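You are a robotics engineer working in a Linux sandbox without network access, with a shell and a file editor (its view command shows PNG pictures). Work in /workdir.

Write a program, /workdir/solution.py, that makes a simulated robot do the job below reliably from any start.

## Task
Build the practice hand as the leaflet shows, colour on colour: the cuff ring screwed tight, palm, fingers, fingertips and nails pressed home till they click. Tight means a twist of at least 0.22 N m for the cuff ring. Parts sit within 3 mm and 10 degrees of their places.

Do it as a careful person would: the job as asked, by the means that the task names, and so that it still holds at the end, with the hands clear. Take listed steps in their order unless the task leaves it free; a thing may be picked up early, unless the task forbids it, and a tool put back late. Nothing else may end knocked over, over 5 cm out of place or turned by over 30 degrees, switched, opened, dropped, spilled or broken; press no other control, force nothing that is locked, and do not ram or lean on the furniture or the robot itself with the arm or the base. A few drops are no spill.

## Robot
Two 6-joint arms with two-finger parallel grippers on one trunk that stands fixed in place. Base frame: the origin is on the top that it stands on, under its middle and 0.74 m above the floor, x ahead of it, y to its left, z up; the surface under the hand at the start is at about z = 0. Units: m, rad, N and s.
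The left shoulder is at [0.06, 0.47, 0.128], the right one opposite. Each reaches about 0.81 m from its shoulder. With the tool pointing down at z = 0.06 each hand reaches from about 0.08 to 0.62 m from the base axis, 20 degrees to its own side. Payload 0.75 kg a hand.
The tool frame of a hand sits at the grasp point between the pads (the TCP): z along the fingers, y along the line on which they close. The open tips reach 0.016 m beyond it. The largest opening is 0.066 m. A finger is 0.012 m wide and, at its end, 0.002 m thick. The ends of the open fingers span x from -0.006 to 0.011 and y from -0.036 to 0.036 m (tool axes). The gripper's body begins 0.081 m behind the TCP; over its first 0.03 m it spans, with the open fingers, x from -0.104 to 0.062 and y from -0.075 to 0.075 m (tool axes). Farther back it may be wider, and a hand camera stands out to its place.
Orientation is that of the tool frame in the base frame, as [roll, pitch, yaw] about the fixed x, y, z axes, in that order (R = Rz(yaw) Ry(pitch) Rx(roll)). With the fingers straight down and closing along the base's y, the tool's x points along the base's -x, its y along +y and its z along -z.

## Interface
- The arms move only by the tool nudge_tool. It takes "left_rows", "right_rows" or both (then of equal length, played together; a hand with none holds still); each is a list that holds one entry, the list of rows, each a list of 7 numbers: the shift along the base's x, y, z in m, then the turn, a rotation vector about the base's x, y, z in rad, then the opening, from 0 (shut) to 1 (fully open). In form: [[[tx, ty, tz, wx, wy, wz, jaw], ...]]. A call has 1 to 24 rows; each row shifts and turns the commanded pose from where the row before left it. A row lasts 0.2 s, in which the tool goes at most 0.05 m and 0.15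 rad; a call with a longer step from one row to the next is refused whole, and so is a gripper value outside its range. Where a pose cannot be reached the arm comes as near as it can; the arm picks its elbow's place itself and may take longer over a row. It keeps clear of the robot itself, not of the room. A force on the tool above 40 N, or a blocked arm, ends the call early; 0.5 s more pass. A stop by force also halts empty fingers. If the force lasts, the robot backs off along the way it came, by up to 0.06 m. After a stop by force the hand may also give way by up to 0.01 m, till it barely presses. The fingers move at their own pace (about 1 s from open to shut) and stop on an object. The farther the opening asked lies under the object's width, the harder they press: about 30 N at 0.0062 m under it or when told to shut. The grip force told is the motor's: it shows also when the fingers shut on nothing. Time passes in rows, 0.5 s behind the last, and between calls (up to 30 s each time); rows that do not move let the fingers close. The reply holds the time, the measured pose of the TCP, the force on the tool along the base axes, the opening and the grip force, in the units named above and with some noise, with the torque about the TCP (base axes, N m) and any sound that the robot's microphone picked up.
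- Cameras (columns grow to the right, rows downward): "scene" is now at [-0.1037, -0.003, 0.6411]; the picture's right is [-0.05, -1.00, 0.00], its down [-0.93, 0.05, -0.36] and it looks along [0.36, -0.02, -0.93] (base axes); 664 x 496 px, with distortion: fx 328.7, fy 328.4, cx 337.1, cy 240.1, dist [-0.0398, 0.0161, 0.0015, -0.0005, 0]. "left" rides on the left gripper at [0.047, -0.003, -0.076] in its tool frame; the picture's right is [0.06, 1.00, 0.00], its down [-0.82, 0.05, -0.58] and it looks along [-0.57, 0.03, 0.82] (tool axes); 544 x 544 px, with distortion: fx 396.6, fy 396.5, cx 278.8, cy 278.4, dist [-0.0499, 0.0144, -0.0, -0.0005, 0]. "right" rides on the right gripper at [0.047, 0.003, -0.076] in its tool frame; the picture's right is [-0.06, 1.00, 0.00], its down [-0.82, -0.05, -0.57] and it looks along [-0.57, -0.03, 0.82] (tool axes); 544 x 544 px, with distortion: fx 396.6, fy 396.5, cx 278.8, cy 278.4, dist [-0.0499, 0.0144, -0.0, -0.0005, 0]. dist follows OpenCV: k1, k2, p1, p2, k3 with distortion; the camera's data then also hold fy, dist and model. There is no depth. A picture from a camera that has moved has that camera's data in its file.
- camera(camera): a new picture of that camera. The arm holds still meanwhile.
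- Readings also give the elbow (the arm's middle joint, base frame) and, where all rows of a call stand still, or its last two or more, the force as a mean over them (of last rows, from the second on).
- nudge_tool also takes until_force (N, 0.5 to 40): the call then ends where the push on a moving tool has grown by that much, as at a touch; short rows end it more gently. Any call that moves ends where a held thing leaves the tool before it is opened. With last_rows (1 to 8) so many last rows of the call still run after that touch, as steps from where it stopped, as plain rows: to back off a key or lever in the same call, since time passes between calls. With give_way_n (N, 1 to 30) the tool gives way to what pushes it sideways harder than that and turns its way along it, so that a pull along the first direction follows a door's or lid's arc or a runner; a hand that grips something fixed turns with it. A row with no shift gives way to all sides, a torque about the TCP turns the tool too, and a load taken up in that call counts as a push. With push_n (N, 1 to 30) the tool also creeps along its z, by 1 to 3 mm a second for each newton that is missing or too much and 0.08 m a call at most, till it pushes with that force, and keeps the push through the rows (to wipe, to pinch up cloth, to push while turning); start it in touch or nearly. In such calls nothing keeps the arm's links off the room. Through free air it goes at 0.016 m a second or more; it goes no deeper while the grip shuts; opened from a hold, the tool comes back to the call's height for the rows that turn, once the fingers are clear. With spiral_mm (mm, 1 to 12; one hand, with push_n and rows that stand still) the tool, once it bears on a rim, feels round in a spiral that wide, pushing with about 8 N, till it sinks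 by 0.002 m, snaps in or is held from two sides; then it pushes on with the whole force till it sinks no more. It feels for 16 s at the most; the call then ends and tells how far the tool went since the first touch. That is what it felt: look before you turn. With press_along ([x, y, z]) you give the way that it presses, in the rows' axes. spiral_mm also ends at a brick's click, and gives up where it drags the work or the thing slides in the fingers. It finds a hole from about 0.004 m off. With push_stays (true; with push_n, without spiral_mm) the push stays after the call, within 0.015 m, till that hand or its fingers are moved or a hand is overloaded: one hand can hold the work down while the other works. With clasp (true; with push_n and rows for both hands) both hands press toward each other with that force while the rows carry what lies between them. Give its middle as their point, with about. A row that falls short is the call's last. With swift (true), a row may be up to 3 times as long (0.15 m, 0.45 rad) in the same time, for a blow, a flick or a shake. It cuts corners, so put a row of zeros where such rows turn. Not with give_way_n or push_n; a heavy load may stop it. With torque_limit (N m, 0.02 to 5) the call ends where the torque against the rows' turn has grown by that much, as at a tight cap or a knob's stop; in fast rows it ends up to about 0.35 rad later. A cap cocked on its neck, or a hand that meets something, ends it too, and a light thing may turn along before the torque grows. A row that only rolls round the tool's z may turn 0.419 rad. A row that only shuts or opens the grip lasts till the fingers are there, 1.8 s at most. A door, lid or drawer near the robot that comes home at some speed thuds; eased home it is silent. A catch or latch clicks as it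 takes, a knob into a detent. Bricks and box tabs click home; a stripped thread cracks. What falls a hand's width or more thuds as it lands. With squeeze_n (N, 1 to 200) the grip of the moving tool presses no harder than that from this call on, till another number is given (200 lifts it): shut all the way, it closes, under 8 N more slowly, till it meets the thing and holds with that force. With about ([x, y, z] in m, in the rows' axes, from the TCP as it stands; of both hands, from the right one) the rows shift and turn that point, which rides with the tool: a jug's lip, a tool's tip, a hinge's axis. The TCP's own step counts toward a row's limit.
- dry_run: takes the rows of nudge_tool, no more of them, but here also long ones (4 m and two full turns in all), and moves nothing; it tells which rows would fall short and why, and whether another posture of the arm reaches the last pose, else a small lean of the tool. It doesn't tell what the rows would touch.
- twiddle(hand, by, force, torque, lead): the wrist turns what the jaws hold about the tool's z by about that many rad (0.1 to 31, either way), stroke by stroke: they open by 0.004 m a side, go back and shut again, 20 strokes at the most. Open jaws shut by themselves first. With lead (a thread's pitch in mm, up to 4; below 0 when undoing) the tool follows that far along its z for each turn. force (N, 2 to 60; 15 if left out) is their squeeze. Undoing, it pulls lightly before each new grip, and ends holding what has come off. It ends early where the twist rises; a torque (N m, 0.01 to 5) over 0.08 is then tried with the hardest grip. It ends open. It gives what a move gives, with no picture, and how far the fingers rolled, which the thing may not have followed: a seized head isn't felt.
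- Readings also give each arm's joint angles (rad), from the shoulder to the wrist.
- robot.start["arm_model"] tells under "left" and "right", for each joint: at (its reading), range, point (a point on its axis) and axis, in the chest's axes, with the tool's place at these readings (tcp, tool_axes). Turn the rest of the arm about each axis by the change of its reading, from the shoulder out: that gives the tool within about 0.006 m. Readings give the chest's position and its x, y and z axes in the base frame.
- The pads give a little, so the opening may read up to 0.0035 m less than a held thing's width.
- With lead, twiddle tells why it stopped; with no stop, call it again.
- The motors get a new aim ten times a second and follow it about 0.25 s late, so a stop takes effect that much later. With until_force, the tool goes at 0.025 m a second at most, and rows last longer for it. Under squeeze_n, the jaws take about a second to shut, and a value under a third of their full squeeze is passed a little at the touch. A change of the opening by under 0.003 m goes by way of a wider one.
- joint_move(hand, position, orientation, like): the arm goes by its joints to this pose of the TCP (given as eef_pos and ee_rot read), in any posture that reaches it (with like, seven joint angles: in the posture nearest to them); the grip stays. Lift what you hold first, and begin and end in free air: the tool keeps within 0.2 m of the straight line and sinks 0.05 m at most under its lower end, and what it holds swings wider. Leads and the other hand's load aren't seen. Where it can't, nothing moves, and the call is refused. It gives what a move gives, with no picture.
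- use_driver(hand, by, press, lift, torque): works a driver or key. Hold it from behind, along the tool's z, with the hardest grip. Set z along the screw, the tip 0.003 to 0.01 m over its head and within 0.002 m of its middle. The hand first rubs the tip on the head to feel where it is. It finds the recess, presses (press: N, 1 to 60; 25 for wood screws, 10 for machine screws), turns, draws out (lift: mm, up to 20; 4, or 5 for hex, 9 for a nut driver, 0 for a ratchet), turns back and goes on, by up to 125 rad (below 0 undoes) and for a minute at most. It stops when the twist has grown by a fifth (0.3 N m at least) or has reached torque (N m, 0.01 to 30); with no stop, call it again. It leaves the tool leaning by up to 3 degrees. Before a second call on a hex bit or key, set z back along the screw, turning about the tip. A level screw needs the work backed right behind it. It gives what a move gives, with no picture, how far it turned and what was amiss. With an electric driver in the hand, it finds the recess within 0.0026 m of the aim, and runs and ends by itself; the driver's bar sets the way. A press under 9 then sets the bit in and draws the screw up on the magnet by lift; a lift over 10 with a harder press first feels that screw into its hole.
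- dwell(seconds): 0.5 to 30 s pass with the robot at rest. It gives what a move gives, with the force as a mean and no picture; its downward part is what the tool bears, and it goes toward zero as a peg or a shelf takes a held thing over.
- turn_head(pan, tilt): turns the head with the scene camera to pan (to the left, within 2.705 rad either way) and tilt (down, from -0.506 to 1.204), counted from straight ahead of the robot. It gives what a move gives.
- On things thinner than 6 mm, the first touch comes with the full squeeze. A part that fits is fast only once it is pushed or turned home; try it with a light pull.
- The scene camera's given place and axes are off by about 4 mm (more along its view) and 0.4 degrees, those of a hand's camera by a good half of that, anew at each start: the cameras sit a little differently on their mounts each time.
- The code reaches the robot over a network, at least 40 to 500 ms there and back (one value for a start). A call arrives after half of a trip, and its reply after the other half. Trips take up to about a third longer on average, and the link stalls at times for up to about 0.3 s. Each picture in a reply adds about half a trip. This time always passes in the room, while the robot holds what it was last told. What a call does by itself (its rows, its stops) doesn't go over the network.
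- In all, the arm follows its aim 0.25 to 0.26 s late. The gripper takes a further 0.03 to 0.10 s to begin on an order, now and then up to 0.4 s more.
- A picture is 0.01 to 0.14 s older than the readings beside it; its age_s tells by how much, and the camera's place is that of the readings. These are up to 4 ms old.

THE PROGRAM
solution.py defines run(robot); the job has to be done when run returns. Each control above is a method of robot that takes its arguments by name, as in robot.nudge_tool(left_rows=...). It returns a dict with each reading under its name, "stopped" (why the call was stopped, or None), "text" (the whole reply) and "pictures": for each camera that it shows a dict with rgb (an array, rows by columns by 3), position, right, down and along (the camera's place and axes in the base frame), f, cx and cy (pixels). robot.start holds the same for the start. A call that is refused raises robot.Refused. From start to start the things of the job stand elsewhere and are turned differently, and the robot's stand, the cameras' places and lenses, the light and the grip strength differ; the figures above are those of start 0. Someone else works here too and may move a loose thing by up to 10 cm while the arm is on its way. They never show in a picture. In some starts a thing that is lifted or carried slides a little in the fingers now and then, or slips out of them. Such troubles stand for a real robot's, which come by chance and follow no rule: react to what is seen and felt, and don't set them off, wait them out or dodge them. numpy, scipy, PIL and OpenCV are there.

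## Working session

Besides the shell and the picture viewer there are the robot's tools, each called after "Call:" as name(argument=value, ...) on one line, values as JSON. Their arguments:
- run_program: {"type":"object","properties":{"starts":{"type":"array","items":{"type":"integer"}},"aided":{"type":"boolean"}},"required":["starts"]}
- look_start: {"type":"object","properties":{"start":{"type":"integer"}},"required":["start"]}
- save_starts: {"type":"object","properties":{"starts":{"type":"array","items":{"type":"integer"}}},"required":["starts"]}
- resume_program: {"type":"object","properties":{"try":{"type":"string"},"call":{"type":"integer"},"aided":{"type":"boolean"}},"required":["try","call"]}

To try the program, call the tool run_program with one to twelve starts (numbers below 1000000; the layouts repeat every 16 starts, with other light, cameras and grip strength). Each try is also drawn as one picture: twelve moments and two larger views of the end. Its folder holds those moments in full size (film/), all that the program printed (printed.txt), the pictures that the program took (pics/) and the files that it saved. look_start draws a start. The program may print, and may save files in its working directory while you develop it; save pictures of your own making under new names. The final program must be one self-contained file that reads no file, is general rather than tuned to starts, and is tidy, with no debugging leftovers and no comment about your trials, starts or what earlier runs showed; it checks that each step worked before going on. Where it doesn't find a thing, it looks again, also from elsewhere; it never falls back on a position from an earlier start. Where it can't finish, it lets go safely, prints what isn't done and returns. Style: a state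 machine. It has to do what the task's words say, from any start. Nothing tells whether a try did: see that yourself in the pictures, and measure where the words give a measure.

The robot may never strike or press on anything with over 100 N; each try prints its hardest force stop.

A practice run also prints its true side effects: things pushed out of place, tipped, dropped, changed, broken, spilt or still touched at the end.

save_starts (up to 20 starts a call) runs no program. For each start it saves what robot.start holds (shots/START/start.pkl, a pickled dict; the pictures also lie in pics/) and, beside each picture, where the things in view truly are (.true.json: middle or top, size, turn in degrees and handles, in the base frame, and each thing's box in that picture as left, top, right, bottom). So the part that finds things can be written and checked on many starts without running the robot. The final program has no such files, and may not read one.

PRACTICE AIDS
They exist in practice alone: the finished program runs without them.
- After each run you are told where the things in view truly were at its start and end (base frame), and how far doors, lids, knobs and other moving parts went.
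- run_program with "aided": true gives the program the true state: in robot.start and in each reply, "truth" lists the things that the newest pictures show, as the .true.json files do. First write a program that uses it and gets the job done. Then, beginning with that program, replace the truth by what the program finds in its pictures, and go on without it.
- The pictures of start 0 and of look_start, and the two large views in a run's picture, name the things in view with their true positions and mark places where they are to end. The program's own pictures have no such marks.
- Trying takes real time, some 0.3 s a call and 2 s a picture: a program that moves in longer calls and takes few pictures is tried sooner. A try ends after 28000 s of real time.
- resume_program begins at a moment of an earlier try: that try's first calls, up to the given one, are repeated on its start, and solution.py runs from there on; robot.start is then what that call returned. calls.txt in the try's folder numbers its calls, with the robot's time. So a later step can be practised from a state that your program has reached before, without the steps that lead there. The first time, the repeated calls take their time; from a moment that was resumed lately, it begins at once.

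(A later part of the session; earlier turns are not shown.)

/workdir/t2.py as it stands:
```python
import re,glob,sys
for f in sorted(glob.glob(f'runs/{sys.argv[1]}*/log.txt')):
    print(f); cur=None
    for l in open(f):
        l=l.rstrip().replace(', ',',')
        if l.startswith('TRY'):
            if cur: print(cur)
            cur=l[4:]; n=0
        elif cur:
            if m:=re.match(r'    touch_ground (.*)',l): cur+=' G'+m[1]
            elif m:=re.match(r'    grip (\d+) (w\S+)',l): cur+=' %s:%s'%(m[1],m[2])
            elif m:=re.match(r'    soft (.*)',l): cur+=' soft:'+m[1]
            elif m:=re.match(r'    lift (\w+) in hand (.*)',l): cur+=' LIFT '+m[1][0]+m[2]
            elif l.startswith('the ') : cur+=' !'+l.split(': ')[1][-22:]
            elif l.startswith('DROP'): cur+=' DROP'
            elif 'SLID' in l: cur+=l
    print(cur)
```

```bash
cd /workdir; cat src/c_see.py src/e_world.py
```

```text
# ---------------------------------------------------------------- pictures

# For each stuff: hue (degrees in the log-colour plane), its tolerance, least and most
# colourfulness, least and most brightness against the table.
LOOKS = np.array([
    (0, 999, -9, 9, -9, 9),          # any
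    (-38, 19, 0.16, 1.15, 0.1, 9),   # skin
    (0, 999, -9, 0.2, 0.33, 9),      # white
    (0, 999, -9, 0.28, -9, 0.6),     # dark
    (0, 999, -9, 0.22, -9, 9),       # metal
    (0, 999, -9, 9, -9, 0.55),       # hole
    (3, 22, 0.36, 9, -9, 9),         # red
    (-78, 18, 0.46, 9, 0.1, 9),      # yellow
    (-150, 38, 0.2, 9, -9, 9),       # green
    (122, 38, 0.24, 9, -9, 9),       # blue
    (54, 28, 0.26, 9, -9, 9),        # purple
    (-76, 18, 0.3, 9, -9, 9),        # gold
    (0, 999, -9, 0.28, -9, 0.4),     # jaw
], np.float32)
GAMMA = 2.0
SHAPE_ERROR = np.array([0.00012] * 3 + [0.3 * DEG] * 3 + [1, 1])


def ramp(x, width):
    return np.clip(0.5 + x / width, 0, 1)


def camera_pose(picture):
    axes = np.column_stack([picture[k] for k in ("right", "down", "along")])
    return pose(picture["position"], Rotation.from_matrix(axes).as_matrix())


class View:
    """One picture, white-balanced. Its camera has the pose eye on a carrier."""

    def __init__(self, picture, carrier, eye):
        self.carrier, self.eye = carrier, eye
        self.f = np.array([picture["f"], picture.get("fy", picture["f"])])
        self.centre = np.array([picture["cx"], picture["cy"]])
        self.dist = np.array(picture.get("dist", np.zeros(5)), float)
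        rgb = np.asarray(picture["rgb"], np.float32)[..., :3]
        self.size = np.array(rgb.shape[1::-1])
        sample = rgb[::4, ::4].reshape(-1, 3) + 1
        pale = sample[(sample.max(1) < 1.22 * sample.min(1)) & (sample.max(1) < 252)]
        bright = pale[pale.sum(1) >= 0.8 * np.percentile(pale.sum(1), 92)] if len(pale) > 200 else sample
        self.white = np.median(bright, axis=0)
        self.rgb = cv2.GaussianBlur(rgb * (200 / self.white).astype(np.float32), (0, 0), 0.6)
        self.masks = {}

    @property
    def T(self):
        return self.carrier.T @ self.eye

    def pixels(self, points):
        """Where points in the camera's frame show."""
        x, y = (points[:, :2] / np.maximum(points[:, 2:], 0.01)).T
        k1, k2, p1, p2 = self.dist[:4]
        r = np.minimum(x * x + y * y, 2.0)
        k = 1 + k1 * r + k2 * r * r
        return self.centre + self.f * np.c_[x * k + 2 * p1 * x * y + p2 * (r + 2 * x * x),
                                            y * k + 2 * p2 * x * y + p1 * (r + 2 * y * y)]

    def project(self, points):
        return self.pixels(carry(inv(self.T), np.atleast_2d(points)))

    def rays(self, pixels):
        K = np.array([[self.f[0], 0, self.centre[0]], [0, self.f[1], self.centre[1]], [0, 0, 1]])
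        xy = cv2.undistortPoints(np.array(pixels, float).reshape(-1, 1, 2), K, self.dist)[:, 0]
        rays = np.c_[xy, np.ones(len(xy))] @ self.T[:3, :3].T
        return rays / norm(rays)[:, None]

    def on_plane(self, pixels, z):
        rays = self.rays(pixels)
        return self.T[:3, 3] + rays * ((z - self.T[2, 3]) / np.minimum(rays[:, 2:], -0.02))

    def mask(self, stuff):
        if stuff not in self.masks:
            if "traits" not in self.masks:
                self.masks["traits"] = traits(self.rgb)
            self.masks[stuff] = likeness(self.masks["traits"], LOOKS[stuff])
        return self.masks[stuff]


def traits(rgb):
    logs = np.log(np.maximum(rgb, 0) + 8)
    a, b = logs[..., 0] - logs[..., 1], logs[..., 2] - logs[..., 1]
    return np.degrees(np.arctan2(b, a)), np.hypot(a, b), rgb.mean(-1) / 200


def likeness(seen, look):
    hue, strength, light = seen
    off = np.abs((hue - look[0] + 180) % 360 - 180)
    return (ramp(look[1] - off, 10) * ramp(strength - look[2], 0.12) * ramp(look[3] - strength, 0.15)
            * ramp(light - look[4], 0.12) * ramp(look[5] - light, 0.2))


class Body:
    """A shape at a pose: in the base frame, or in the frame of what it is on (a body or a hand)."""

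    def __init__(self, shape, T, on=None):
        self.shape, self.T, self.on = shape, T, on
        self.mute = False
        self.match = self.seen = 0.0

    @property
    def place(self):
        return self.T if self.on is None else self.on.place @ self.T

    @property
    def middle(self):
        return carry(self.place, self.shape.middle)

    def chain(self):
        return [self] + ([] if self.on is None else self.on.chain())

    def shift(self, step):
        self.T = nudged(self.T, step)


class Drawing:
    """The bodies as the view should show them, painted far to near."""

    def __init__(self, view, bodies):
        clouds, rows, count = [], [], 0
        for b, body in enumerate(bodies):
            s, T = body.shape, inv(view.T) @ body.place
            eye = inv(T)[:3, 3]
            cloud = carry(T, s.points)
            facing = ((eye - s.points[s.start]) * s.normal).sum(1) >= 0
            shown = facing & (np.minimum.reduceat(cloud[:, 2], s.start) > 0.012)
            far = np.abs(s.height - eye[2]) - s.ahead - (s.stuff == JAW)
            rows.append(np.c_[far, s.start + count, s.end + count, s.stuff, s.surface_of + 1000 * b,
                              s.trust * (not body.mute), np.full(len(far), b)][shown])
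            clouds.append(cloud)
            count += len(cloud)
        self.cloud = np.concatenate(clouds)
        self.uv = np.clip(view.pixels(self.cloud), -1500, 2000).astype(np.float32)
        rows = np.concatenate(rows)
        rows = np.r_[[[9, 0, 0, ANY, -1, 0, -1]], rows[np.argsort(-rows[:, 0], kind="stable")]]
        self.stuff, self.surface, self.body = rows[:, [3, 4, 6]].T.astype(int)
        self.trust = rows[:, 5]
        self.ranks = np.zeros(view.size[::-1], np.uint16)
        self.hulls = []
        fixed = np.round(self.uv * 16).astype(np.int32)
        for rank, (start, end) in enumerate(rows[1:, 1:3].astype(int).tolist(), 1):
            hull = cv2.convexHull(self.uv[start:end], returnPoints=False)[:, 0] + start
            cv2.fillConvexPoly(self.ranks, fixed[hull], rank, 8, 4)
            if self.trust[rank] > 0 and len(hull) > 2:
                self.hulls.append((rank, hull))

    def rank_at(self, uv):
        u, v = np.round(uv).astype(int).T
        return self.ranks[np.clip(v, 0, self.ranks.shape[0] - 1), np.clip(u, 0, self.ranks.shape[1] - 1)]

    def edges(self, pitch=3.0):
        """Points along the visible edges, with their outward normals and the stuff on both sides."""
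        if not self.hulls:
            return None
        a = np.concatenate([h for _, h in self.hulls])
        sizes = np.array([len(h) for _, h in self.hulls])
        following = np.arange(1, len(a) + 1)
        following[np.cumsum(sizes) - 1] -= sizes
        b, rank = a[following], np.repeat([r for r, _ in self.hulls], sizes)
        along = (self.uv[b] - self.uv[a]).astype(float)
        length = norm(along) + 1e-9
        reach = np.cumsum(length)
        at = np.arange(pitch / 2, reach[-1], pitch)
        k = np.searchsorted(reach, at)
        t = (1 - (reach[k] - at) / length[k])[:, None]
        a, b, rank = a[k], b[k], rank[k]
        uv = self.uv[a] + t * along[k]
        normal = along[k][:, ::-1] * (1, -1) / length[k][:, None]
        inner, outer = self.rank_at(uv - 1.2 * normal), self.rank_at(uv + 1.6 * normal)
        keep = ((self.surface[inner] == self.surface[rank]) & (outer < rank)
                & (self.surface[outer] != self.surface[rank])
                & (self.stuff[self.rank_at(uv + 5 * normal)] != JAW)
                & (uv > 6).all(1) & (uv < np.array(self.ranks.shape[::-1]) - 7).all(1))
        a, b, t, rank, outer = a[keep], b[keep], t[keep], rank[keep], outer[keep]
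        return dict(uv=uv[keep], normal=normal[keep], point=self.cloud[a] * (1 - t) + self.cloud[b] * t,
                    inside=self.stuff[rank], outside=self.stuff[outer], trust=self.trust[rank],
                    body=self.body[rank])


def find_edges(view, edges, reach):
    """How far along its normal each edge point truly shows (pixels), and how sure that is."""
    steps = np.arange(-reach - 3, reach + 3.1, 0.5, dtype=np.float32)
    line = edges["uv"][:, None] + steps[None, :, None] * edges["normal"][:, None]
    side = edges["normal"][:, None, ::-1] * (1, -1)
    colours = sum(cv2.remap(view.rgb, (line + k * side).astype(np.float32), None, cv2.INTER_LINEAR,
                            borderMode=cv2.BORDER_REPLICATE) for k in (-1, 0, 1)) / 3
    n = len(steps)
    light = (np.maximum(colours, 0) / 200) ** GAMMA
    slope = norm(light[:, 7:n - 3] - light[:, 3:n - 7])
    contrast = norm(colours[:, 7:n - 3] - colours[:, 3:n - 7])[:, 1:-1]
    seen = traits(colours)
    inner = likeness(seen, LOOKS[edges["inside"]].T[..., None])
    outer = likeness(seen, LOOKS[edges["outside"]].T[..., None])
    unknown = ((edges["outside"] == ANY) & np.isin(edges["inside"], (SKIN, DARK, GOLD)))[:, None]
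    outer = np.where(unknown, 1 - 0.7 * inner, outer)
    mid, before, after = slope[:, 1:-1], slope[:, :-2], slope[:, 2:]
    fits = (0.08 + 0.92 * np.maximum(inner[:, 2:n - 10], inner[:, :n - 12])) \
        * (0.08 + 0.92 * np.maximum(outer[:, 10:n - 2], outer[:, 12:]))
    score = (mid >= before) * (mid > after) * contrast ** 2 / (contrast ** 2 + 18 ** 2) * fits
    best = np.argmax(score * np.exp(-0.7 * (steps[6:-6] / reach) ** 2), axis=1)
    row = np.arange(len(best))
    mid, before, after = mid[row, best], before[row, best], after[row, best]
    offset = steps[6:-6][best] + 0.25 * np.clip((after - before) / (2 * mid - before - after + 1e-6), -1, 1)
    return offset, score[row, best]


def pixel_gradient(view, edges):
    """Pixels along each edge's normal for a metre that its point moves in the camera's frame."""
    X = edges["point"]
    xy = X[:, :2] / X[:, 2:]
    n = edges["normal"] * view.f / X[:, 2:] * (1 + 2 * view.dist[0] * (xy ** 2).sum(1, keepdims=True))
    return np.c_[n, -(n * xy).sum(1)]


def sway_of(loose, points, moved):
    """How frames at the points shift and turn as the loose things do; moved says which thing carries which."""
    J = np.zeros((len(points), 6, 6 * len(loose)))
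    for k, thing in enumerate(loose):
        place, part = thing.place, J[..., 6 * k:6 * k + 6]
        axes = place[:3, :3] @ thing.T[:3, :3].T
        part[:, :3, :3] = part[:, 3:, 3:] = axes
        part[:, :3, 3:] = np.cross(axes.T, points[:, None] - place[:3, 3]).transpose(0, 2, 1)
        part *= moved[k][:, None, None]
    return J


def fit(view, bodies, loose, prior, reaches, starts=None):
    """Moves the loose things till the bodies' edges lie on the picture's. The first of them carries
    the camera; prior is their joint covariance. Gives the whole step and the new covariance.
    Each body may show a little stouter or more askew than drawn: that says nothing of its pose."""
    starts = starts or [thing.T for thing in loose]
    shown, size = [k for k, body in enumerate(bodies) if not body.mute], 6 * len(loose)
    moves = np.array([[thing in bodies[k].chain() for k in shown] for thing in loose], float)
    moves[0] -= 1
    H = H0 = np.eye(size + 8 * len(shown))
    H0[:size, :size] = np.linalg.inv(prior)
    for body in bodies:
        body.match = body.seen = 0.0
    for reach in reaches:
        edges = Drawing(view, bodies).edges()
        if edges is None or len(edges["uv"]) < 8:
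            break
        offset, score = find_edges(view, edges, reach)
        g, owner = pixel_gradient(view, edges) @ view.T[:3, :3].T, np.searchsorted(shown, edges["body"])
        middles, skin = np.array([bodies[k].middle for k in shown]), edges["inside"] == SKIN
        stout = (edges["outside"] != edges["inside"]) * np.hypot(0.25, np.where(skin, 0.15, 0.04) * MM * norm(g))
        J = np.zeros((len(g), len(shown), 8))
        J[np.arange(len(g)), owner] = np.c_[g, np.cross(carry(view.T, edges["point"]) - middles[owner], g),
                                            stout * skin, stout * ~skin]
        J = J.reshape(len(g), -1)
        M = np.c_[np.pad(sway_of(loose, middles, moves), ((0, 0), (0, 2), (0, 0))).reshape(-1, size),
                  np.diag(np.tile(SHAPE_ERROR, len(shown)))]
        pull = H0[:, :size] @ np.concatenate([gap(T0, thing.T) for T0, thing in zip(starts, loose)])
        left = offset
        for width in np.array([0.8, 0.5, 0.3, 0.3]) * reach:
            w = score * edges["trust"] / (1 + (left / width) ** 2) ** 2
            H = H0 + M.T @ (J.T @ (J * w[:, None])) @ M
            step = np.linalg.solve(H, pull + M.T @ (J.T @ (w * offset)))
            left = offset - J @ (M @ step)
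        for k, thing in enumerate(loose):
            thing.T = nudged(thing.T, step[6 * k:6 * k + 6])
        good = np.minimum(score / 0.4, 1) * np.exp(-0.5 * (left / 0.8) ** 2)
        plain = edges["trust"] * np.where(edges["inside"] == edges["outside"], 0.25, 1)
        for k in shown:
            rows = edges["body"] == k
            bodies[k].seen = plain[rows].sum()
            bodies[k].match = (good * plain)[rows].sum() / (bodies[k].seen + 1e-6)
    return np.concatenate([gap(thing.T, T0) for T0, thing in zip(starts, loose)]), np.linalg.inv(H)[:size, :size]


def coverage(view, bodies, body, stuff):
    """The share of the body's drawn stuff that has this colour in the picture."""
    drawing = Drawing(view, bodies)
    drawn = ((drawing.body == bodies.index(body)) & (drawing.stuff == stuff))[drawing.ranks]
    return view.mask(stuff)[drawn].sum() / (drawn.sum() + 20)


def slide(view, bodies, moving, reach):
    """The shift in the picture, up to reach pixels, that best lays the moving bodies' colours on it."""
    drawing = Drawing(view, bodies)
    stuff = drawing.stuff[drawing.ranks]
    shown = np.array([not b.mute and b in moving for b in bodies] + [False])[drawing.body][drawing.ranks]
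    if shown.sum() < 20:
        return np.zeros(2), 0.0
    x, y, w, h = cv2.boundingRect(cv2.dilate(shown.astype(np.uint8), np.ones((13, 13), np.uint8)))
    stuff, shown = stuff[y:y + h, x:x + w], shown[y:y + h, x:x + w]
    total, full = 0.0, 1e-6
    for kind in np.unique(stuff[shown]):
        if kind in (ANY, METAL, HOLE) or kind == WHITE and SKIN in stuff[shown]:
            continue
        inside = ((stuff == kind) & shown).astype(np.uint8)
        around = cv2.dilate(inside, np.ones((11, 11), np.uint8)) * (stuff != kind) * (stuff != JAW)
        core = cv2.erode(inside, np.ones((15, 15), np.uint8))
        weight = 3.0 if RED <= kind <= PURPLE else 1.0 if kind != DARK else 0.5
        pattern = weight * (inside - 0.8 * core - 0.6 * around).astype(np.float32)
        seen = cv2.copyMakeBorder(view.mask(kind), reach, reach, reach, reach, cv2.BORDER_REPLICATE)
        total = total + cv2.matchTemplate(seen[y:y + h + 2 * reach, x:x + w + 2 * reach], pattern, cv2.TM_CCORR)
        full += pattern[pattern > 0].sum()
    if np.isscalar(total):
        return np.zeros(2), 0.0
    steps = np.arange(-reach, reach + 1) / reach
    score = total / full - 0.12 * (steps[:, None] ** 2 + steps ** 2)
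    v, u = np.unravel_index(np.argmax(score), score.shape)
    return np.array([u - reach, v - reach], float), total[v, u] / full
# ---------------------------------------------------------------- what is where

# Spreads of a pose: three of its place, three of its turn.
STANDING = np.array([0.006, 0.006, 0.0002, 0.15 * DEG, 0.15 * DEG, 4 * DEG])
LYING = np.array([0.006, 0.006, 0.0012, 5 * DEG, 5 * DEG, 5 * DEG])
SEATED = np.array([0.0002, 0.0002, 0.0002, 0.3 * DEG, 0.3 * DEG, 1.5 * DEG])
UNCLICKED = np.array([0.0004, 0.0004, 0.0015, 2 * DEG, 2 * DEG, 2 * DEG])
CAMERA_ERROR = np.array([0.0001] * 3 + [0.05 * DEG] * 3)
GOOD_MATCH = 0.5
STEPS = [["wrist"], ["ring"], ["palm"]] + [[f"{colour} {kind}" for colour in COLOURS] for kind in ("finger", "tip", "nail")]
PARTS = [name for step in STEPS for name in step]
CLICKING = PARTS[2:]


@lru_cache(None)
def shape_of(name, covered=()):
    colour, _, kind = name.rpartition(" ")
    if kind == "leaflet":
        return leaflet_shape()
    if kind == "board":
        return board_shape(colour == "nail")
    if colour:
        return dict(finger=finger_shape, tip=tip_shape, nail=nail_shape)[kind](colour, covered)
    return dict(base=base_shape, wrist=wrist_shape, ring=ring_shape, palm=palm_shape)[kind](covered)


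def seat_of(name):
    """The part that this one goes on, and its pose there."""
    colour, _, kind = name.rpartition(" ")
    if kind == "wrist":
        return "base", pose([0, 0, DIM["base"][3] * MM])
    if kind == "ring":
        return "base", pose([0, 0, 0.019])
    if kind == "palm":
        return "wrist", pose(np.array([-0.65, 0, DIM["wrist"][8] + 0.25]) * MM)
    if kind == "finger":
        x, z, _ = DIM[colour + " stub"]
        return "palm", pose(np.array([x, 0, z + 0.2]) * MM)
    if kind == "tip":
        x, z = DIM[colour + " finger"][2:]
        return colour + " finger", pose(np.array([x, 0, z]) * MM)
    _, _, z, _, _, y = DIM[colour + " tip"]
    return colour + " tip", pose(np.array([0, -y, z]) * MM)


def slot_of(k):
    """The pose of a nail in one of the board's slots."""
    pitch, row, top = DIM["nail board"]
    return pose(np.array([(k - 2) * pitch, row, top]) * MM)


class Thing(Body):
    def __init__(self, name, T=None, on=None):
        super().__init__(shape_of(name), T, on)
        self.name = name
        self.colour, _, self.kind = name.rpartition(" ")

    @staticmethod
    def sway():
        return np.eye(6)

    @property
    def least_match(self):
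        """The jaws shade what they hold, and a board has few clear edges."""
        return 0.42 if isinstance(self.on, Arm) else dict(board=0.33, wrist=0.38, base=0.6).get(self.kind, GOOD_MATCH)

    def shows(self, view, bodies):
        """Whether the last fit has found it. The gloss on a nail blurs its edges, so there its colour counts too."""
        hue = 0.4 * coverage(view, bodies, self, PAINT[self.colour]) if self.kind == "nail" else 0
        return self.seen >= 8 and self.match + hue >= self.least_match


class Head:
    """The scene camera. T is its true pose, as far as the things found with the hands' cameras tell."""

    def __init__(self, robot):
        self.robot, self.T = robot, camera_pose(robot.start["pictures"]["scene"])

    @property
    def place(self):
        return self.T

    def picture(self):
        return View(self.robot.camera(camera="scene")["pictures"]["scene"], self, np.eye(4))


class World:
    """The things found so far. The arms also keep clear of strangers (posts where something stands that is not
    known yet) and of ghosts (the places on the hand of parts that have gone missing from there)."""

    def __init__(self, robot):
        self.robot, self.belief, self.ears, self.things, self.strangers = robot, Belief(), Ears(), {}, []
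        self.arms, self.head = [Arm(robot, side, self.belief, self.ears) for side in ("left", "right")], Head(robot)
        self.table, self.base_home, self.ghosts = None, None, {}

    def __getitem__(self, name):
        return self.things[name]

    def put(self, name, T, spread, on=None):
        thing = self.things.setdefault(name, Thing(name))
        thing.T, thing.on = T, on
        self.ghosts.pop(name, None)
        self.belief.reset(thing, spread)
        self.dress()
        return thing

    def forget(self, thing):
        self.ghosts.update({other.name: blocks_of(other.shape, other.place) for other in self.riders(thing)
                            if thing.name in PARTS and self.is_seated(thing.name)})
        for other in self.riders(thing):
            del self.things[other.name]
            self.belief.drop(other)
        self.dress()

    def riders(self, thing):
        """The thing and all that is on it."""
        return [other for other in self.things.values() if thing in other.chain()]

    def dress(self):
        """Leaves out of each shape the pegs and tabs that are hidden in another thing."""
        for thing in self.things.values():
            hidden = [other.name for other in self.things.values() if other.on is thing]
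            thing.shape = shape_of(thing.name, tuple(hidden + ["tab"] * (thing.kind == "nail" and isinstance(thing.on, Thing))))

    def is_seated(self, name):
        return name in self.things and getattr(self[name].on, "name", None) == seat_of(name)[0]

    @property
    def clicks_owed(self):
        """How many of the parts that have been put on are not clicked home, by what was heard."""
        return sum(map(self.is_seated, CLICKING)) - self.ears.holding

    def is_fast(self, thing):
        """Whether the thing is part of the hand and nothing of that has been heard to come loose."""
        return thing.name in PARTS and self.is_seated(thing.name) and self.is_seated("palm") and self.clicks_owed <= 0

    def find_jaws(self, arm):
        """Measures where the camera sits between the jaws. Their inner edges mislead, so many guesses are tried."""
        view, jaws, fits = arm.picture(), arm.jaws, []
        prior = covariance([1e-6] * 6 + [0.004] * 6)
        for guess in product((-3, 0, 3), (-3, 0, 3), (-8, -4, 0, 4, 8)):
            jaws.T = pose(arm.eye[:3, :3] @ guess * MM)
            fit(view, [jaws], [arm, jaws], prior, (12, 9, 6, 4, 3, 2), [arm.T, np.eye(4)])
            fits.append((jaws.match, jaws.T))
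        match, T = max(fits, key=lambda found: found[0])
        if match > 0.3:
            arm.eye = inv(T) @ arm.eye
        jaws.T, jaws.mute = np.eye(4), True

    def in_sight(self, view, farthest=0.45):
        seen = []
        for thing in self.things.values():
            x = carry(inv(view.T), thing.middle)
            radius = norm(thing.shape.high - thing.shape.low) / 2
            if np.abs(x[:2]).max() < radius + 0.72 * x[2] + 0.02 and norm(x) < farthest + radius:
                seen.append(thing)
        return seen

    def backdrop(self, view, leave_out=()):
        """What the view shows, as bodies that only hide others."""
        bodies = [thing for thing in self.in_sight(view) if thing not in leave_out] + [view.carrier.jaws]
        for body in bodies:
            body.mute = True
        return bodies

    def look(self, view, subjects=(), alone=False):
        """Learns from a hand's picture, or alone from the subjects and what is joined to them.
        False, with nothing learnt, if a subject does not show as it should."""
        arm, bodies, roots = view.carrier, self.backdrop(view), [subject.chain()[-1] for subject in subjects]
        things = [thing for thing in bodies[:-1] if not alone or thing.chain()[-1] in roots]
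        if any(subject not in things for subject in subjects):
            return False
        loose = list(dict.fromkeys([arm] + [link for thing in things for link in thing.chain()]))
        G = self.belief.map(loose)
        prior = G @ self.belief.P @ G.T + covariance(np.r_[CAMERA_ERROR, np.full(len(G) - 6, 1e-5)])
        starts = [thing.T for thing in loose]
        for subject in subjects:
            subject.mute = False
        left = line_up(view, bodies, loose, prior, subjects)
        reach = min(2.5 * max((blur(view, loose, left, subject) for subject in subjects), default=0), 24)
        if reach > 9:
            _, left = fit(view, bodies, loose, prior, (reach, 0.7 * reach, 0.5 * reach), starts)
        for thing in things:
            in_other_hand = isinstance(thing.chain()[-1], Arm) and thing.chain()[-1] is not arm
            thing.mute = thing not in subjects and (
                thing.kind == "leaflet" or in_other_hand or blur(view, loose, left, thing) > 7)
        fit(view, bodies, loose, prior, (8, 5, 3), starts)
        for thing in things:
            thing.mute = thing not in subjects and thing.match < GOOD_MATCH
        step, posterior = fit(view, bodies, loose, prior, (2.5, 2), starts)
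        shows = [subject.shows(view, bodies) for subject in subjects]
        for thing, T in zip(loose, starts):
            thing.T = T
        if not all(shows):
            return False
        self.belief.learn(G, prior, step, posterior)
        return True

    def doubt(self, thing, other):
        """The things that carry these two, their covariance, and how the one's origin moves against the other."""
        loose = list(dict.fromkeys(thing.chain() + other.chain()))
        G = self.belief.map(loose)
        moved = np.array([[(t in thing.chain()) - (t in other.chain())] for t in loose])
        return G, G @ self.belief.P @ G.T + 1e-12 * np.eye(len(G)), sway_of(loose, thing.place[None, :3, 3], moved)[0]

    def touch(self, thing, other, error, spread):
        """Learns from a touch that the thing is lower against the other than thought, by so much."""
        G, prior, J = self.doubt(thing, other)
        gain = prior @ J[2] / (J[2] @ prior @ J[2] + spread ** 2)
        self.belief.learn(G, prior, -gain * error, prior - np.outer(gain, J[2] @ prior))


def pixel_sway(view, loose, thing, point):
    """How a point of the thing moves in the picture as the loose things do."""
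    uv = view.project(np.r_[[point], point + 1e-4 * np.eye(3)])
    moved = np.array([[(other in thing.chain()) - (k == 0)] for k, other in enumerate(loose)])
    return (uv[1:] - uv[0]).T / 1e-4 @ sway_of(loose, point[None], moved)[0, :3]


def widest(J, prior):
    return np.sqrt(np.linalg.eigvalsh(J @ prior @ J.T)[-1])


def blur(view, loose, prior, thing):
    """By how many pixels the ends of the thing may be off."""
    ends = carry(thing.place, thing.shape.middle + np.outer((-0.4, 0.4), thing.shape.high - thing.shape.low))
    return max(widest(pixel_sway(view, loose, thing, end), prior) for end in ends)


def line_up(view, bodies, loose, prior, subjects):
    """A first, coarse step: each subject that may be far off is slid onto its colours. Gives the doubt left."""
    starts, step = [thing.T for thing in loose], np.zeros(len(prior))
    for subject in subjects:
        J = pixel_sway(view, loose, subject, subject.middle)
        if widest(J, prior) > 3.5:
            shift, score = slide(view, bodies, [subject], int(min(3 * widest(J, prior) + 4, 90)))
            if score > 0.35:
                gain = prior @ J.T @ np.linalg.inv(J @ prior @ J.T + 2.0 ** 2 * np.eye(2))
                step, prior = step + gain @ shift, prior - gain @ J @ prior
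                for k, thing in enumerate(loose):
                    thing.T = nudged(starts[k], step[6 * k:6 * k + 6])
    return prior
```

```bash
cd /workdir; cat src/l_job.py; cat dev.py; cat /tmp/t2.py
```

```text
# ---------------------------------------------------------------- the state machine

State = Enum("State", "READY SURVEY CHOOSE TURN_BASE SCREW SHIFT_BOARD APPROACH RAKE GRASP HAND_OVER CARRY "
                      "PUT PRESS LET_GO RECOVER INSPECT FINISH END")
PATIENCE = 14           # setbacks that one step may have
HOPELESS = 90           # the cost from which a move leads nowhere


class Job:
    """Each state is a method that gives the next state. Trouble in any of them leads to RECOVER."""

    def __init__(self, robot):
        self.world = World(robot)
        self.surveyor, self.planner = Survey(self.world), Planner(self.world)
        self.turning, self.handling = Turning(self.world, self.planner), None
        self.task, self.setbacks, self.doubted = "finding the parts", Counter(), []
        self.base_goal, self.strokes, self.screwed, self.tight = None, 0, 0.0, False
        self.pressed, self.last, self.owed, self.board_shifted = Counter(), None, 0, False

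    def run(self):
        state = State.READY
        while state is not State.END:
            try:
                state = getattr(self, state.name.lower())()
            except (Trouble, self.world.robot.Refused) as trouble:
                state = self.set_back(trouble, state)

    def set_back(self, trouble, state):
        print(f"{self.task}: {trouble}")
        self.setbacks[self.task] += 1
        if isinstance(trouble, Lost):
            self.doubted.append(trouble.thing)
        if self.handling:
            self.planner.failures.append((self.handling.thing.name, self.handling.move))
        if self.setbacks[self.task] > PATIENCE + 3:
            return State.END if state is State.FINISH else State.FINISH
        return State.RECOVER

    def ready(self):
        for arm in self.world.arms:
            self.world.find_jaws(arm)
            arm.sync()
        self.world.strangers = [(pose([0.3, 0, 0.06]), (0.25, 0.36, 0.06), 0)]
        return State.SURVEY

    def survey(self):
        self.surveyor.run(self.doubted)
        self.doubted = []
        return State.CHOOSE

    def choose(self):
        world, planner, self.handling = self.world, self.planner, None
        if not world.is_seated("ring"):
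            self.screwed, self.tight = 0.0, False
        elif not self.tight:
            return State.SCREW
        if world.clicks_owed > self.owed and world.is_seated(self.last) and self.pressed[self.last] < 2:
            return State.PRESS
        self.owed = max(world.clicks_owed, 0)
        names = next(filter(None, ([name for name in step if not world.is_seated(name)] for step in STEPS)), None)
        if names is None:
            return State.INSPECT if self.owed else State.FINISH
        if names == ["wrist"] and self.base_is_amiss():
            return State.TURN_BASE
        if names == STEPS[-1] and "nail board" in world.things and not self.board_shifted:
            return State.SHIFT_BOARD
        found = [name for name in names if name in world.things]
        if not found:
            self.task = f"finding the {names[0]}"
            self.setbacks[self.task] += 3
            return State.SURVEY if self.setbacks[self.task] < PATIENCE else State.FINISH
        options, base = [], world["base"].place
        for name in planner.order(names, base, {name: planner.fetching(name, base) for name in names})[1]:
            if name in found and all(move.cost > 12 for _, move in options):
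                options.append((name, planner.move(world[name], planner.taking(world[name]))))
        name, move = min(options, key=lambda option: option[1].cost)
        self.task = f"the {name}"
        if move.cost > HOPELESS:
            self.doubted.append(world[name])
            self.setbacks[self.task] += 2
            raise Unreachable("no hand can bring it to its place")
        self.handling = Handling(world, world[name], move)
        return State.APPROACH

    def base_is_amiss(self):
        """Whether the base should first be turned so that the hands reach all its places well."""
        world = self.world
        if self.base_goal is None or norm((self.base_goal - world["base"].place)[:3, 3]) > 0.05:
            self.base_goal = self.planner.place_for_base()
        step = gap(self.base_goal, world["base"].place)
        return self.strokes < 6 and (abs(step[5]) > 8 * DEG or norm(step[:3]) > 0.02)

    def turn_base(self):
        self.task, self.strokes = "the base", self.strokes + 1
        self.turning.move_base(self.base_goal)
        return State.CHOOSE

    def screw(self):
        world, self.task = self.world, "the ring"
        turned, tight = self.turning.screw(2 * np.pi)
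        self.screwed += turned
        if tight and self.screwed < 1.2 * np.pi:
            self.screwed += self.turning.screw(-self.screwed - 0.5)[0]
            raise Trouble("it went on askew")
        if not tight and self.screwed > 10 * np.pi:
            self.screwed = 0.0
            raise Lost(world["ring"])
        rest = 0 if tight else max(RING_REST - PITCH * self.screwed / (2 * np.pi), 0)
        world.put("ring", shifted(seat_of("ring")[1], rest * UP), UNSCREWED, world["base"])
        if tight:
            self.tight = True
            world.put("wrist", seat_of("wrist")[1], SEATED * (2, 2, 1, 1, 1, 4), world["base"])
            self.turning.find_wrist()
        return State.CHOOSE

    def shift_board(self):
        self.task, self.board_shifted = "the nail board", True
        nail, move = self.planner.board_shift()
        if move.cost < 6:
            handling = Handling(self.world, nail, move)
            handling.approach()
            handling.draw_board()
        return State.CHOOSE

    def approach(self):
        if self.handling.approach():
            return State.GRASP if self.handling.move.hold.width else State.RAKE
        self.setbacks[self.task] += 0.5
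        return State.CHOOSE if self.setbacks[self.task] < PATIENCE else State.FINISH

    def rake(self):
        self.handling.rake()
        self.setbacks[self.task] += 1
        return State.SURVEY

    def grasp(self):
        self.handling.grasp()
        return self.onward() if self.handling.lift() else self.plan_anew(direct=True)

    def onward(self):
        return State.HAND_OVER if isinstance(self.handling.move.on, Arm) else State.CARRY

    def plan_anew(self, direct):
        handling = self.handling
        move = self.planner.move(handling.thing, self.planner.holding(handling.thing), direct)
        handling.move = move if move.cost < np.inf else self.planner.shedding(handling.thing, handling.move)
        return self.onward()

    def hand_over(self):
        self.handling.hand_over(self.planner.meeting(self.handling.thing, self.handling.move))
        return self.plan_anew(direct=True)

    def carry(self):
        self.handling.carry()
        return State.PUT

    def put(self):
        if self.handling.move.on is None:
            self.handling.set_down()
        else:
            self.handling.insert()
        return State.LET_GO

    def press(self):
        """A click is missing: the last part is pressed again, and with it all that carries it."""
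        self.task = f"the {self.last}"
        self.pressed[self.last] += 1
        move = self.planner.pressing(self.world[self.last])
        if move.cost > HOPELESS:
            return State.CHOOSE
        handling = self.handling = Handling(self.world, self.world[self.last], move)
        handling.approach()
        handling.grasp()
        handling.prick_ears()
        handling.lower(0)
        handling.press_home()
        return State.LET_GO

    def let_go(self):
        handling = self.handling
        if handling.move.final:
            self.last = handling.thing.name
        else:
            self.setbacks[self.task] += 1
        handling.let_go()
        return State.CHOOSE if self.setbacks[self.task] < PATIENCE else State.FINISH

    def recover(self):
        """Puts down what is still held, frees the hands and takes stock."""
        world, handling = self.world, self.handling
        if handling and handling.arm.held:
            if handling.still_holds() and not handling.aborted:
                if not handling.abort():
                    return State.LET_GO
                return self.plan_anew(direct=False)
            handling.abandon()
        self.handling = None
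        for arm in world.arms:
            withdraw(world, arm)
        return State.SURVEY if self.setbacks[self.task] < PATIENCE else State.FINISH

    def inspect(self):
        """All is put on, but a click is missing: either something has come off, or it needs pressing."""
        self.task, self.last = "the last look", min(STEPS[-1], key=lambda name: self.pressed[name])
        if self.pressed[self.last] >= 2:
            return State.FINISH
        if not self.surveyor.confirm(self.world[self.last]):
            self.doubted += self.world[self.last].chain()
            raise Trouble("something has come off")
        return State.PRESS

    def finish(self):
        undone = [name for name in PARTS if not self.world.is_seated(name)]
        undone += ["screwing the ring tight"] * (not self.tight) + ["a part has not clicked"] * (self.world.clicks_owed > 0)
        print("Not done: " + ", ".join(undone) if undone else "The hand is built.")
        self.task = "clearing the hands"
        self.setbacks[self.task] += 2 * PATIENCE
        if self.handling and self.handling.arm.held:
            self.handling.abandon()
        for arm in self.world.arms:
            withdraw(self.world, arm)
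            park(self.world, arm)
        return State.END


def run(robot):
    Job(robot).run()
"""loads the src pieces into one namespace, with development helpers"""
import glob,pickle,json,os,sys,time
def _load():
    g=globals()
    if not os.path.exists('/workdir/src/a_size.py'): g['DIM']=json.load(open('/workdir/dim.json'))
    for f in sorted(glob.glob('/workdir/src/[a-z]_*.py')): exec(compile(open(f).read(),f,'exec'),g)
_load()
np.set_printoptions(precision=2,suppress=True,linewidth=220)
from PIL import Image
U=np.array([1e3]*3+[57.3]*3)
def overlay(view,bodies,r=None,centre=None,size=400,label='',flip=True):
    d=Drawing(view,bodies); e=d.edges(2.5)
    im=np.clip(view.rgb,0,255).astype(np.uint8)
    if centre is None: centre=view.size/2
    if r is None: r=view.size.max()/2
    s=size/(2*r); M=np.array([[s,0,size/2-s*centre[0]],[0,s,size/2-s*centre[1]]])
    if flip: M=np.array([[-s,0,size/2+s*centre[0]],[0,-s,size/2+s*centre[1]]])
    im=cv2.warpAffine(im,M,(size,size),flags=cv2.INTER_CUBIC)
    if e is not None and len(e['uv']):
        off,sc=find_edges(view,e,2)
        for uv,o,c in zip(e['uv']@M[:,:2].T+M[:,2],off,sc):
            cv2.circle(im,tuple(int(x) for x in np.round(uv*4)),3,(0,255,0) if c>.15 and abs(o)<1 else (255,0,255),-1,cv2.LINE_AA,2)
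    cv2.putText(im,label,(2,12),0,0.42,(255,255,0),1,cv2.LINE_AA)
    return im
def grid(ims,out='/workdir/v/m.png',cols=5):
    ims=list(ims); cols=min(cols,len(ims)); ims+= [np.zeros_like(ims[0])]*(-len(ims)%cols)
    Image.fromarray(np.vstack([np.hstack(ims[i:i+cols]) for i in range(0,len(ims),cols)])).save(out)
def myname(n):
    for k in ('base','wrist','ring','palm'):
        if k in n: return k
    if 'board' in n or n=='leaflet': return n
    return n.split('-')[0].split()[0]+(' nail' if 'nail' in n else ' tip' if 'tip' in n else ' finger')
def true_pose(t):
    s=shape_of(myname(t['name'])); R=rot_z(t['yaw']*DEG); m=s.middle.copy(); m[2]=0
    return pose(np.r_[t['centre'][:2],t['foot_top_z'][0]+(0.006 if 'nail tip' in t['name'] else 0)]-R@m,R)
def layout(start):
    T={}
    for f in glob.glob(f'/workdir/shots/{start%16}/pics/*.true.json'):
        d=json.load(open(f)); T.update({myname(x['name']):x for x in (d if isinstance(d,list) else d['things'])})
    return T
class Tap:
    """stands in for the robot: counts calls, keeps truth and prints unusual text"""
    def __init__(s,robot): s.r=robot; s.start=robot.start; s.Refused=robot.Refused; s.n=0; s.pics=0; s.truth={}; s.note(robot.start); s.clock=0
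    def note(s,r): s.now={myname(t['name']):t for t in r.get('truth',[])}; s.truth.update({myname(t['name']):t for t in r.get('truth',[])}); s.clock=r.get('clock',getattr(s,'clock',0))
    def __getattr__(s,k):
        def f(**kw):
            if s.n>s.__dict__.get('limit',1e9): raise Stop()
            r=getattr(s.r,k)(**kw); s.n+=1; s.pics+=k=='camera'; s.note(r)
            extra=[l for l in r['text'].split('\n') if l and not l.startswith(('clock','left_','right_','chest','head pan','left joints allow','right joints allow','picture','The picture','stops so far'))]
            if k not in('camera',) and extra: print('   [%d %s]'%(s.n,k),*dict.fromkeys(x.replace('; the commanded pose is now the measured one','; RESET') for x in extra))
            return r
        return f
class Fixed:
    def __init__(s): s.T=np.eye(4)
def shot(s): return pickle.load(open(f'/workdir/shots/{s}/start.pkl','rb'))
def scene_view(pic): return View(pic,Fixed(),camera_pose(pic))
class Dummy:
    def __init__(s,start): s.start=start
def keep(view):
    """a view, frozen, small enough to store"""
    import copy
    v=copy.copy(view); v.masks={}; v.carrier=Fixed(); v.carrier.T=view.carrier.T.copy(); v.rgb=np.clip(view.rgb*200,0,65535).astype(np.uint16); return v
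def thaw(v):
    v.rgb=v.rgb.astype(np.float32)/200 if v.rgb.dtype==np.uint16 else v.rgb; return v
def lying_pose(t,roll=0.):
    n=myname(t['name']); s=shape_of(n); R=rot_z(t['yaw']*DEG)@rot_x(t['tilt']*DEG)@rot_z(roll*(n!='palm'))
    return pose(np.array(t['centre'])-R@s.middle,R)
def quiet(): sys.stdout=open('log.txt','w',buffering=1)
Fixed.chain=lambda s:[s]
Fixed.place=property(lambda s:s.T)
def errors(w,truth):
    out=[]
    for n,t in w.things.items():
        if n in truth and n!='leaflet':
            x=truth[n]; e=(t.middle-x['centre'])*1e3; dy=wrap(heading(t.place[:3,0])-x['yaw']*DEG)/DEG*(n!='ring')
            if x['tilt']>30: dy=0
            out.append((n,e.round(1).tolist(),round(float(dy)),round(tilt_of(t.place)/DEG-x['tilt'])))
    return out
def spy():
    """logs looks and keeps small overlays"""
    look=World.look
    def wrapped(w,view,subjects=(),**k):
        t0=time.time(); arm=view.carrier; before=arm.T; rel=[inv(arm.T)@s.place for s in subjects]
        ok=look(w,view,subjects,**k)
        if subjects:
            print('  look %d %s %s'%(w.robot.n,arm.side[0],'ok' if ok else 'FAIL'),*['|%s m%.2f n%d d%s'%(s.name,s.match,s.seen,np.round(gap(s.place,arm.T@x)*U,1).tolist()) for s,x in zip(subjects,rel)])
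            s=subjects[-1]; d=norm(s.middle-view.T[:3,3]); r=float(np.clip(396*.75*norm(s.shape.high-s.shape.low)/d,110,280))
            m=[(b,b.mute,b.match,b.seen) for b in list(w.things.values())]
            for b in subjects: b.mute=False
            im=overlay(view,w.in_sight(view)+[arm.jaws],r=r,centre=view.project(s.middle)[0],size=380,label='%d %s %s'%(w.robot.n,s.name,'' if ok else 'FAIL'))
            Image.fromarray(im).save('o_%04d.jpg'%w.robot.n,quality=88)
        return ok
    World.look=wrapped
    g=globals(); rec=g['recognise']; rs=g['respin']
    def recognise(w,view,around,blob,names):
        t0=time.time(); x=rec(w,view,around,blob,names); print('  recognise',w.robot.n,blob.point,'%.3f'%blob.size,x and (x.name,round(float(x.score),2),round(tilt_of(x.T)/DEG)),'%.1fs'%(time.time()-t0)); return x
    def respin(w,view,thing,*a):
        x=rs(w,view,thing,*a)
        if x is not None: print('  RESPIN',w.robot.n,thing.name,gap(x,thing.place)*U)
        return x
    g['recognise']=recognise; g['respin']=respin
    sp=g['slid_pose']
    def slid_pose(w,view,thing):
        x=sp(w,view,thing)
        if x is not None: print('  SLID',w.robot.n,thing.name,(gap(x,thing.T)*U).round(1).tolist())
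        return x
    g['slid_pose']=slid_pose
def dump(w,name):
    r=w.robot; hold=[w,w.head]+w.arms
    for x in hold: x.robot=None
    pickle.dump((w,r.n,r.truth),open(name,'wb'))
    for x in hold: x.robot=r
def sheet(run,first=0,count=24,cols=6,size=300,pick=None):
    F=sorted(glob.glob(f'/workdir/runs/{run}*/o_*.jpg')); F=[f for f in F if (int(f[-8:-4]) in pick if pick else int(f[-8:-4])>=first)][:count]
    grid([np.array(Image.open(f).resize((size,size),Image.LANCZOS)) for f in F],cols=cols)
def trace():
    """logs the states and the details of inserting"""
    g=globals()
    for st in State:
        n=st.name.lower()
        if hasattr(Job,n):
            def wrap_(fn,n):
                def f(job):
                    h=job.handling; t0=time.time()
                    print('#%d %s %s %s'%(job.world.robot.n,n.upper(),job.task,desc(h.move) if h and n in('approach','carry') else ''))
                    if n in('choose',): checkpoint(job)
                    return fn(job)
                return f
            setattr(Job,n,wrap_(getattr(Job,n),n))
    def after(cls,n,text):
        fn=getattr(cls,n)
        def f(s,*a,**k):
            r=fn(s,*a,**k); t=text(s,r,*a)
            if t: print('   ',n,t)
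            return r
        setattr(cls,n,f)
    def off(h): return '%d off %s F %s w%.1f'%(h.world.robot.n,np.round(gap(inv(h.goal)@h.thing.place,np.eye(4))*U,1).tolist(),h.arm.force.round().tolist(),h.arm.width*1e3)
    for n in ('lower','press','draw_out'): after(Handling,n,lambda h,r,*a:off(h))
    after(Handling,'lift',lambda h,r:'%s in hand %s w%.1f'%(r,np.round(gap(h.thing.T,inv(h.move.hold.pose))*U,1).tolist(),h.arm.width*1e3))
    after(Arm,'settle',lambda a,r,T,p,*_:'%d %s'%(a.robot.n,np.round((carry(a.T,p)-carry(T,p))*1e3,1).tolist()))
    after(Arm,'roll',lambda a,r,x,*_:'%d %s by %.0f q6 %.0f Tz %.2f F %s z %.1f'%(a.robot.n,r,x/DEG,a.q[5]/DEG,a.torque[2],a.force.round().tolist(),a.T[2,3]*1e3))
    def pushed(a,r,*_):
        h=JOB[0].handling
        return h and a.held and '%s lag %s'%(off(h),np.round((a.aim-a.q-lag_of(a.q)[0]-a.bias)/DEG,1).tolist())
    after(Arm,'push',pushed)
    after(Arm,'grip',lambda a,r,x:x==0 and '%d w%.1f f%.0f'%(a.robot.n,a.width*1e3,a.reply[a.side+'_gripper_force']))
    after(Handling,'touch_ground',lambda h,r:'%s low %.1f'%(np.round(gap(h.thing.place,h.arm.T@inv(h.move.hold.pose))*U,1).tolist(),carry(h.arm.T,jaw_points(.02))[:,2].min()*1e3))
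    after(Turning,'screw',lambda s,r,*a:'%.0f %s %s'%(r[0]/DEG,r[1],truth_of(s.world,'ring','base')))
    after(Turning,'move_base',lambda s,r,goal:'left %s %s'%(gap(goal,s.world['base'].place)*U,truth_of(s.world,'base')))
    after(Handling,'let_go',lambda h,r:true_off(h.world,h.thing.name))
    after(Survey,'run',lambda s,r,*a:'missing %s bad %s'%(s.missing(),[e for e in errors(s.world,s.world.robot.truth) if norm(e[1])>7 or abs(e[2])>8 or abs(e[3])>8]))
def truth_of(w,*names): return [(n,t['centre'],t['yaw'],t['tilt'],t['foot_top_z']) for n in names for t in [w.robot.truth.get(n)] if t]
def true_off(w,n):
    T=w.robot.truth
    if n not in T or 'base' not in T: return 'no truth'
    return 'TRUE %s %s tilt %s'%(n,np.round(gap(inv(true_pose(T['base'])@goal_of(n))@true_pose(T[n]),np.eye(4))*U)[[0,1,2,5]].tolist(),T[n]['tilt'])
def desc(m):
    R=m.hold.pose[:3,:3]; return '%s %.1f L%d b%d%s'%(m.arm.side[0],m.cost,round(np.arccos(np.clip(-R[2,2],-1,1))/DEG)*(1 if R[2,0]<1e-6 else -1),round(heading(-R[:,1])/DEG+90)%360,'' if m.final else ' ->(%.2f,%.2f)'%tuple(m.goal[:2,3]))
def checkpoint(job,kind='cp',more=()):
    w=job.world; r=w.robot; hold=[w,w.head]+w.arms; bodies=list(w.things.values())+[a.jaws for a in w.arms]; shapes=[b.shape for b in bodies]
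    for x in hold: x.robot=None
    for b in bodies: b.shape=None
    try: pickle.dump((job,r.n,r.truth,*more),open('%s_%04d.pkl'%(kind,r.n),'wb'))
    finally:
        for x in hold: x.robot=r
        for b,s in zip(bodies,shapes): b.shape=s
def revive(w):
    w.dress(); w.__dict__.setdefault('ghosts',{})
    for a in w.arms: a.jaws.shape=jaws_shape(a.width)
    return w
def snaps(job):
    """keeps the state before each hand picture"""
    picture=Arm.picture
    def f(arm):
        v=picture(arm); r=job.world.robot; checkpoint(job,'sn',(arm.side,r.now,sys._getframe(1).f_code.co_name)); return v
    Arm.picture=f
def snap(run,n):
    from ts import pic
    run=glob.glob(f'/workdir/runs/{run}')[0]; job,n,_,side,now,who=pickle.load(open(f'{run}/sn_{n:04d}.pkl','rb')); w=revive(job.world); a=w.arms[side=='right']
    w.robot=Dummy(None); w.robot.n=n; w.robot.truth=now
    return job,w,View(pic(run,n,''),a,a.eye),now,who
def restore(robot,run,n):
    job,n,truth=pickle.load(open(glob.glob(f'/workdir/runs/{run}*/cp_{n:04d}.pkl')[0],'rb')); w=job.world; r=Tap(robot); r.n=n; r.truth=truth
    for x in [w,w.head]+w.arms: x.robot=r
    revive(w); job.__dict__.setdefault('last',None); job.__dict__.setdefault('owed',0); job.__dict__.setdefault('board_shifted',False); return job
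class Stop(Exception): pass
JOB=[None]
def drive(robot,resume=None,until=None,calls=4000,choose=None):
    """runs the job with logging; until: a part after which to stop"""
    import traceback
    quiet(); spy(); trace(); t0=time.time(); msg=''
    job=restore(robot,*resume) if resume else Job(Tap(robot)); r=job.world.robot; r.limit=r.n+calls; snaps(job); JOB[0]=job
    Job.choose0=choose or Job.choose
    Job.choose=lambda s:(_ for _ in ()).throw(Stop()) if until and all(s.world.is_seated(n) for n in until) else Job.choose0(s)
    if resume: Job.ready=lambda s: State.CHOOSE
    try: job.run()
    except Stop: msg='stopped'
    except Exception as e: traceback.print_exc(file=sys.stdout); msg=repr(e)
    sys.stdout=sys.__stdout__
    print(msg,'seated',sum(job.world.is_seated(n) for n in PARTS),'owed',job.world.clicks_owed,'tight',job.tight,dict(job.setbacks),r.n,'calls',round(time.time()-t0),'s')
import sys; sys.path.insert(0,'/workdir')
from dev import *
ims=[]
Thing.least_match=0.3
for n in (102,130):
    job,w,view,now,who=snap('042_start35',n); h=job.handling; h.arm.picture=lambda: view; b=w['base']; B=b.place
    h.aim(STANDING/3); print(b.match,b.seen,gap(b.place,B)*U, {k:t.match for k,t in w.things.items() if not t.mute})
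    for t in w.things.values(): t.mute=False
    ims.append(overlay(view,w.in_sight(view)+[h.arm.jaws],r=272,size=720))
grid(ims)
```

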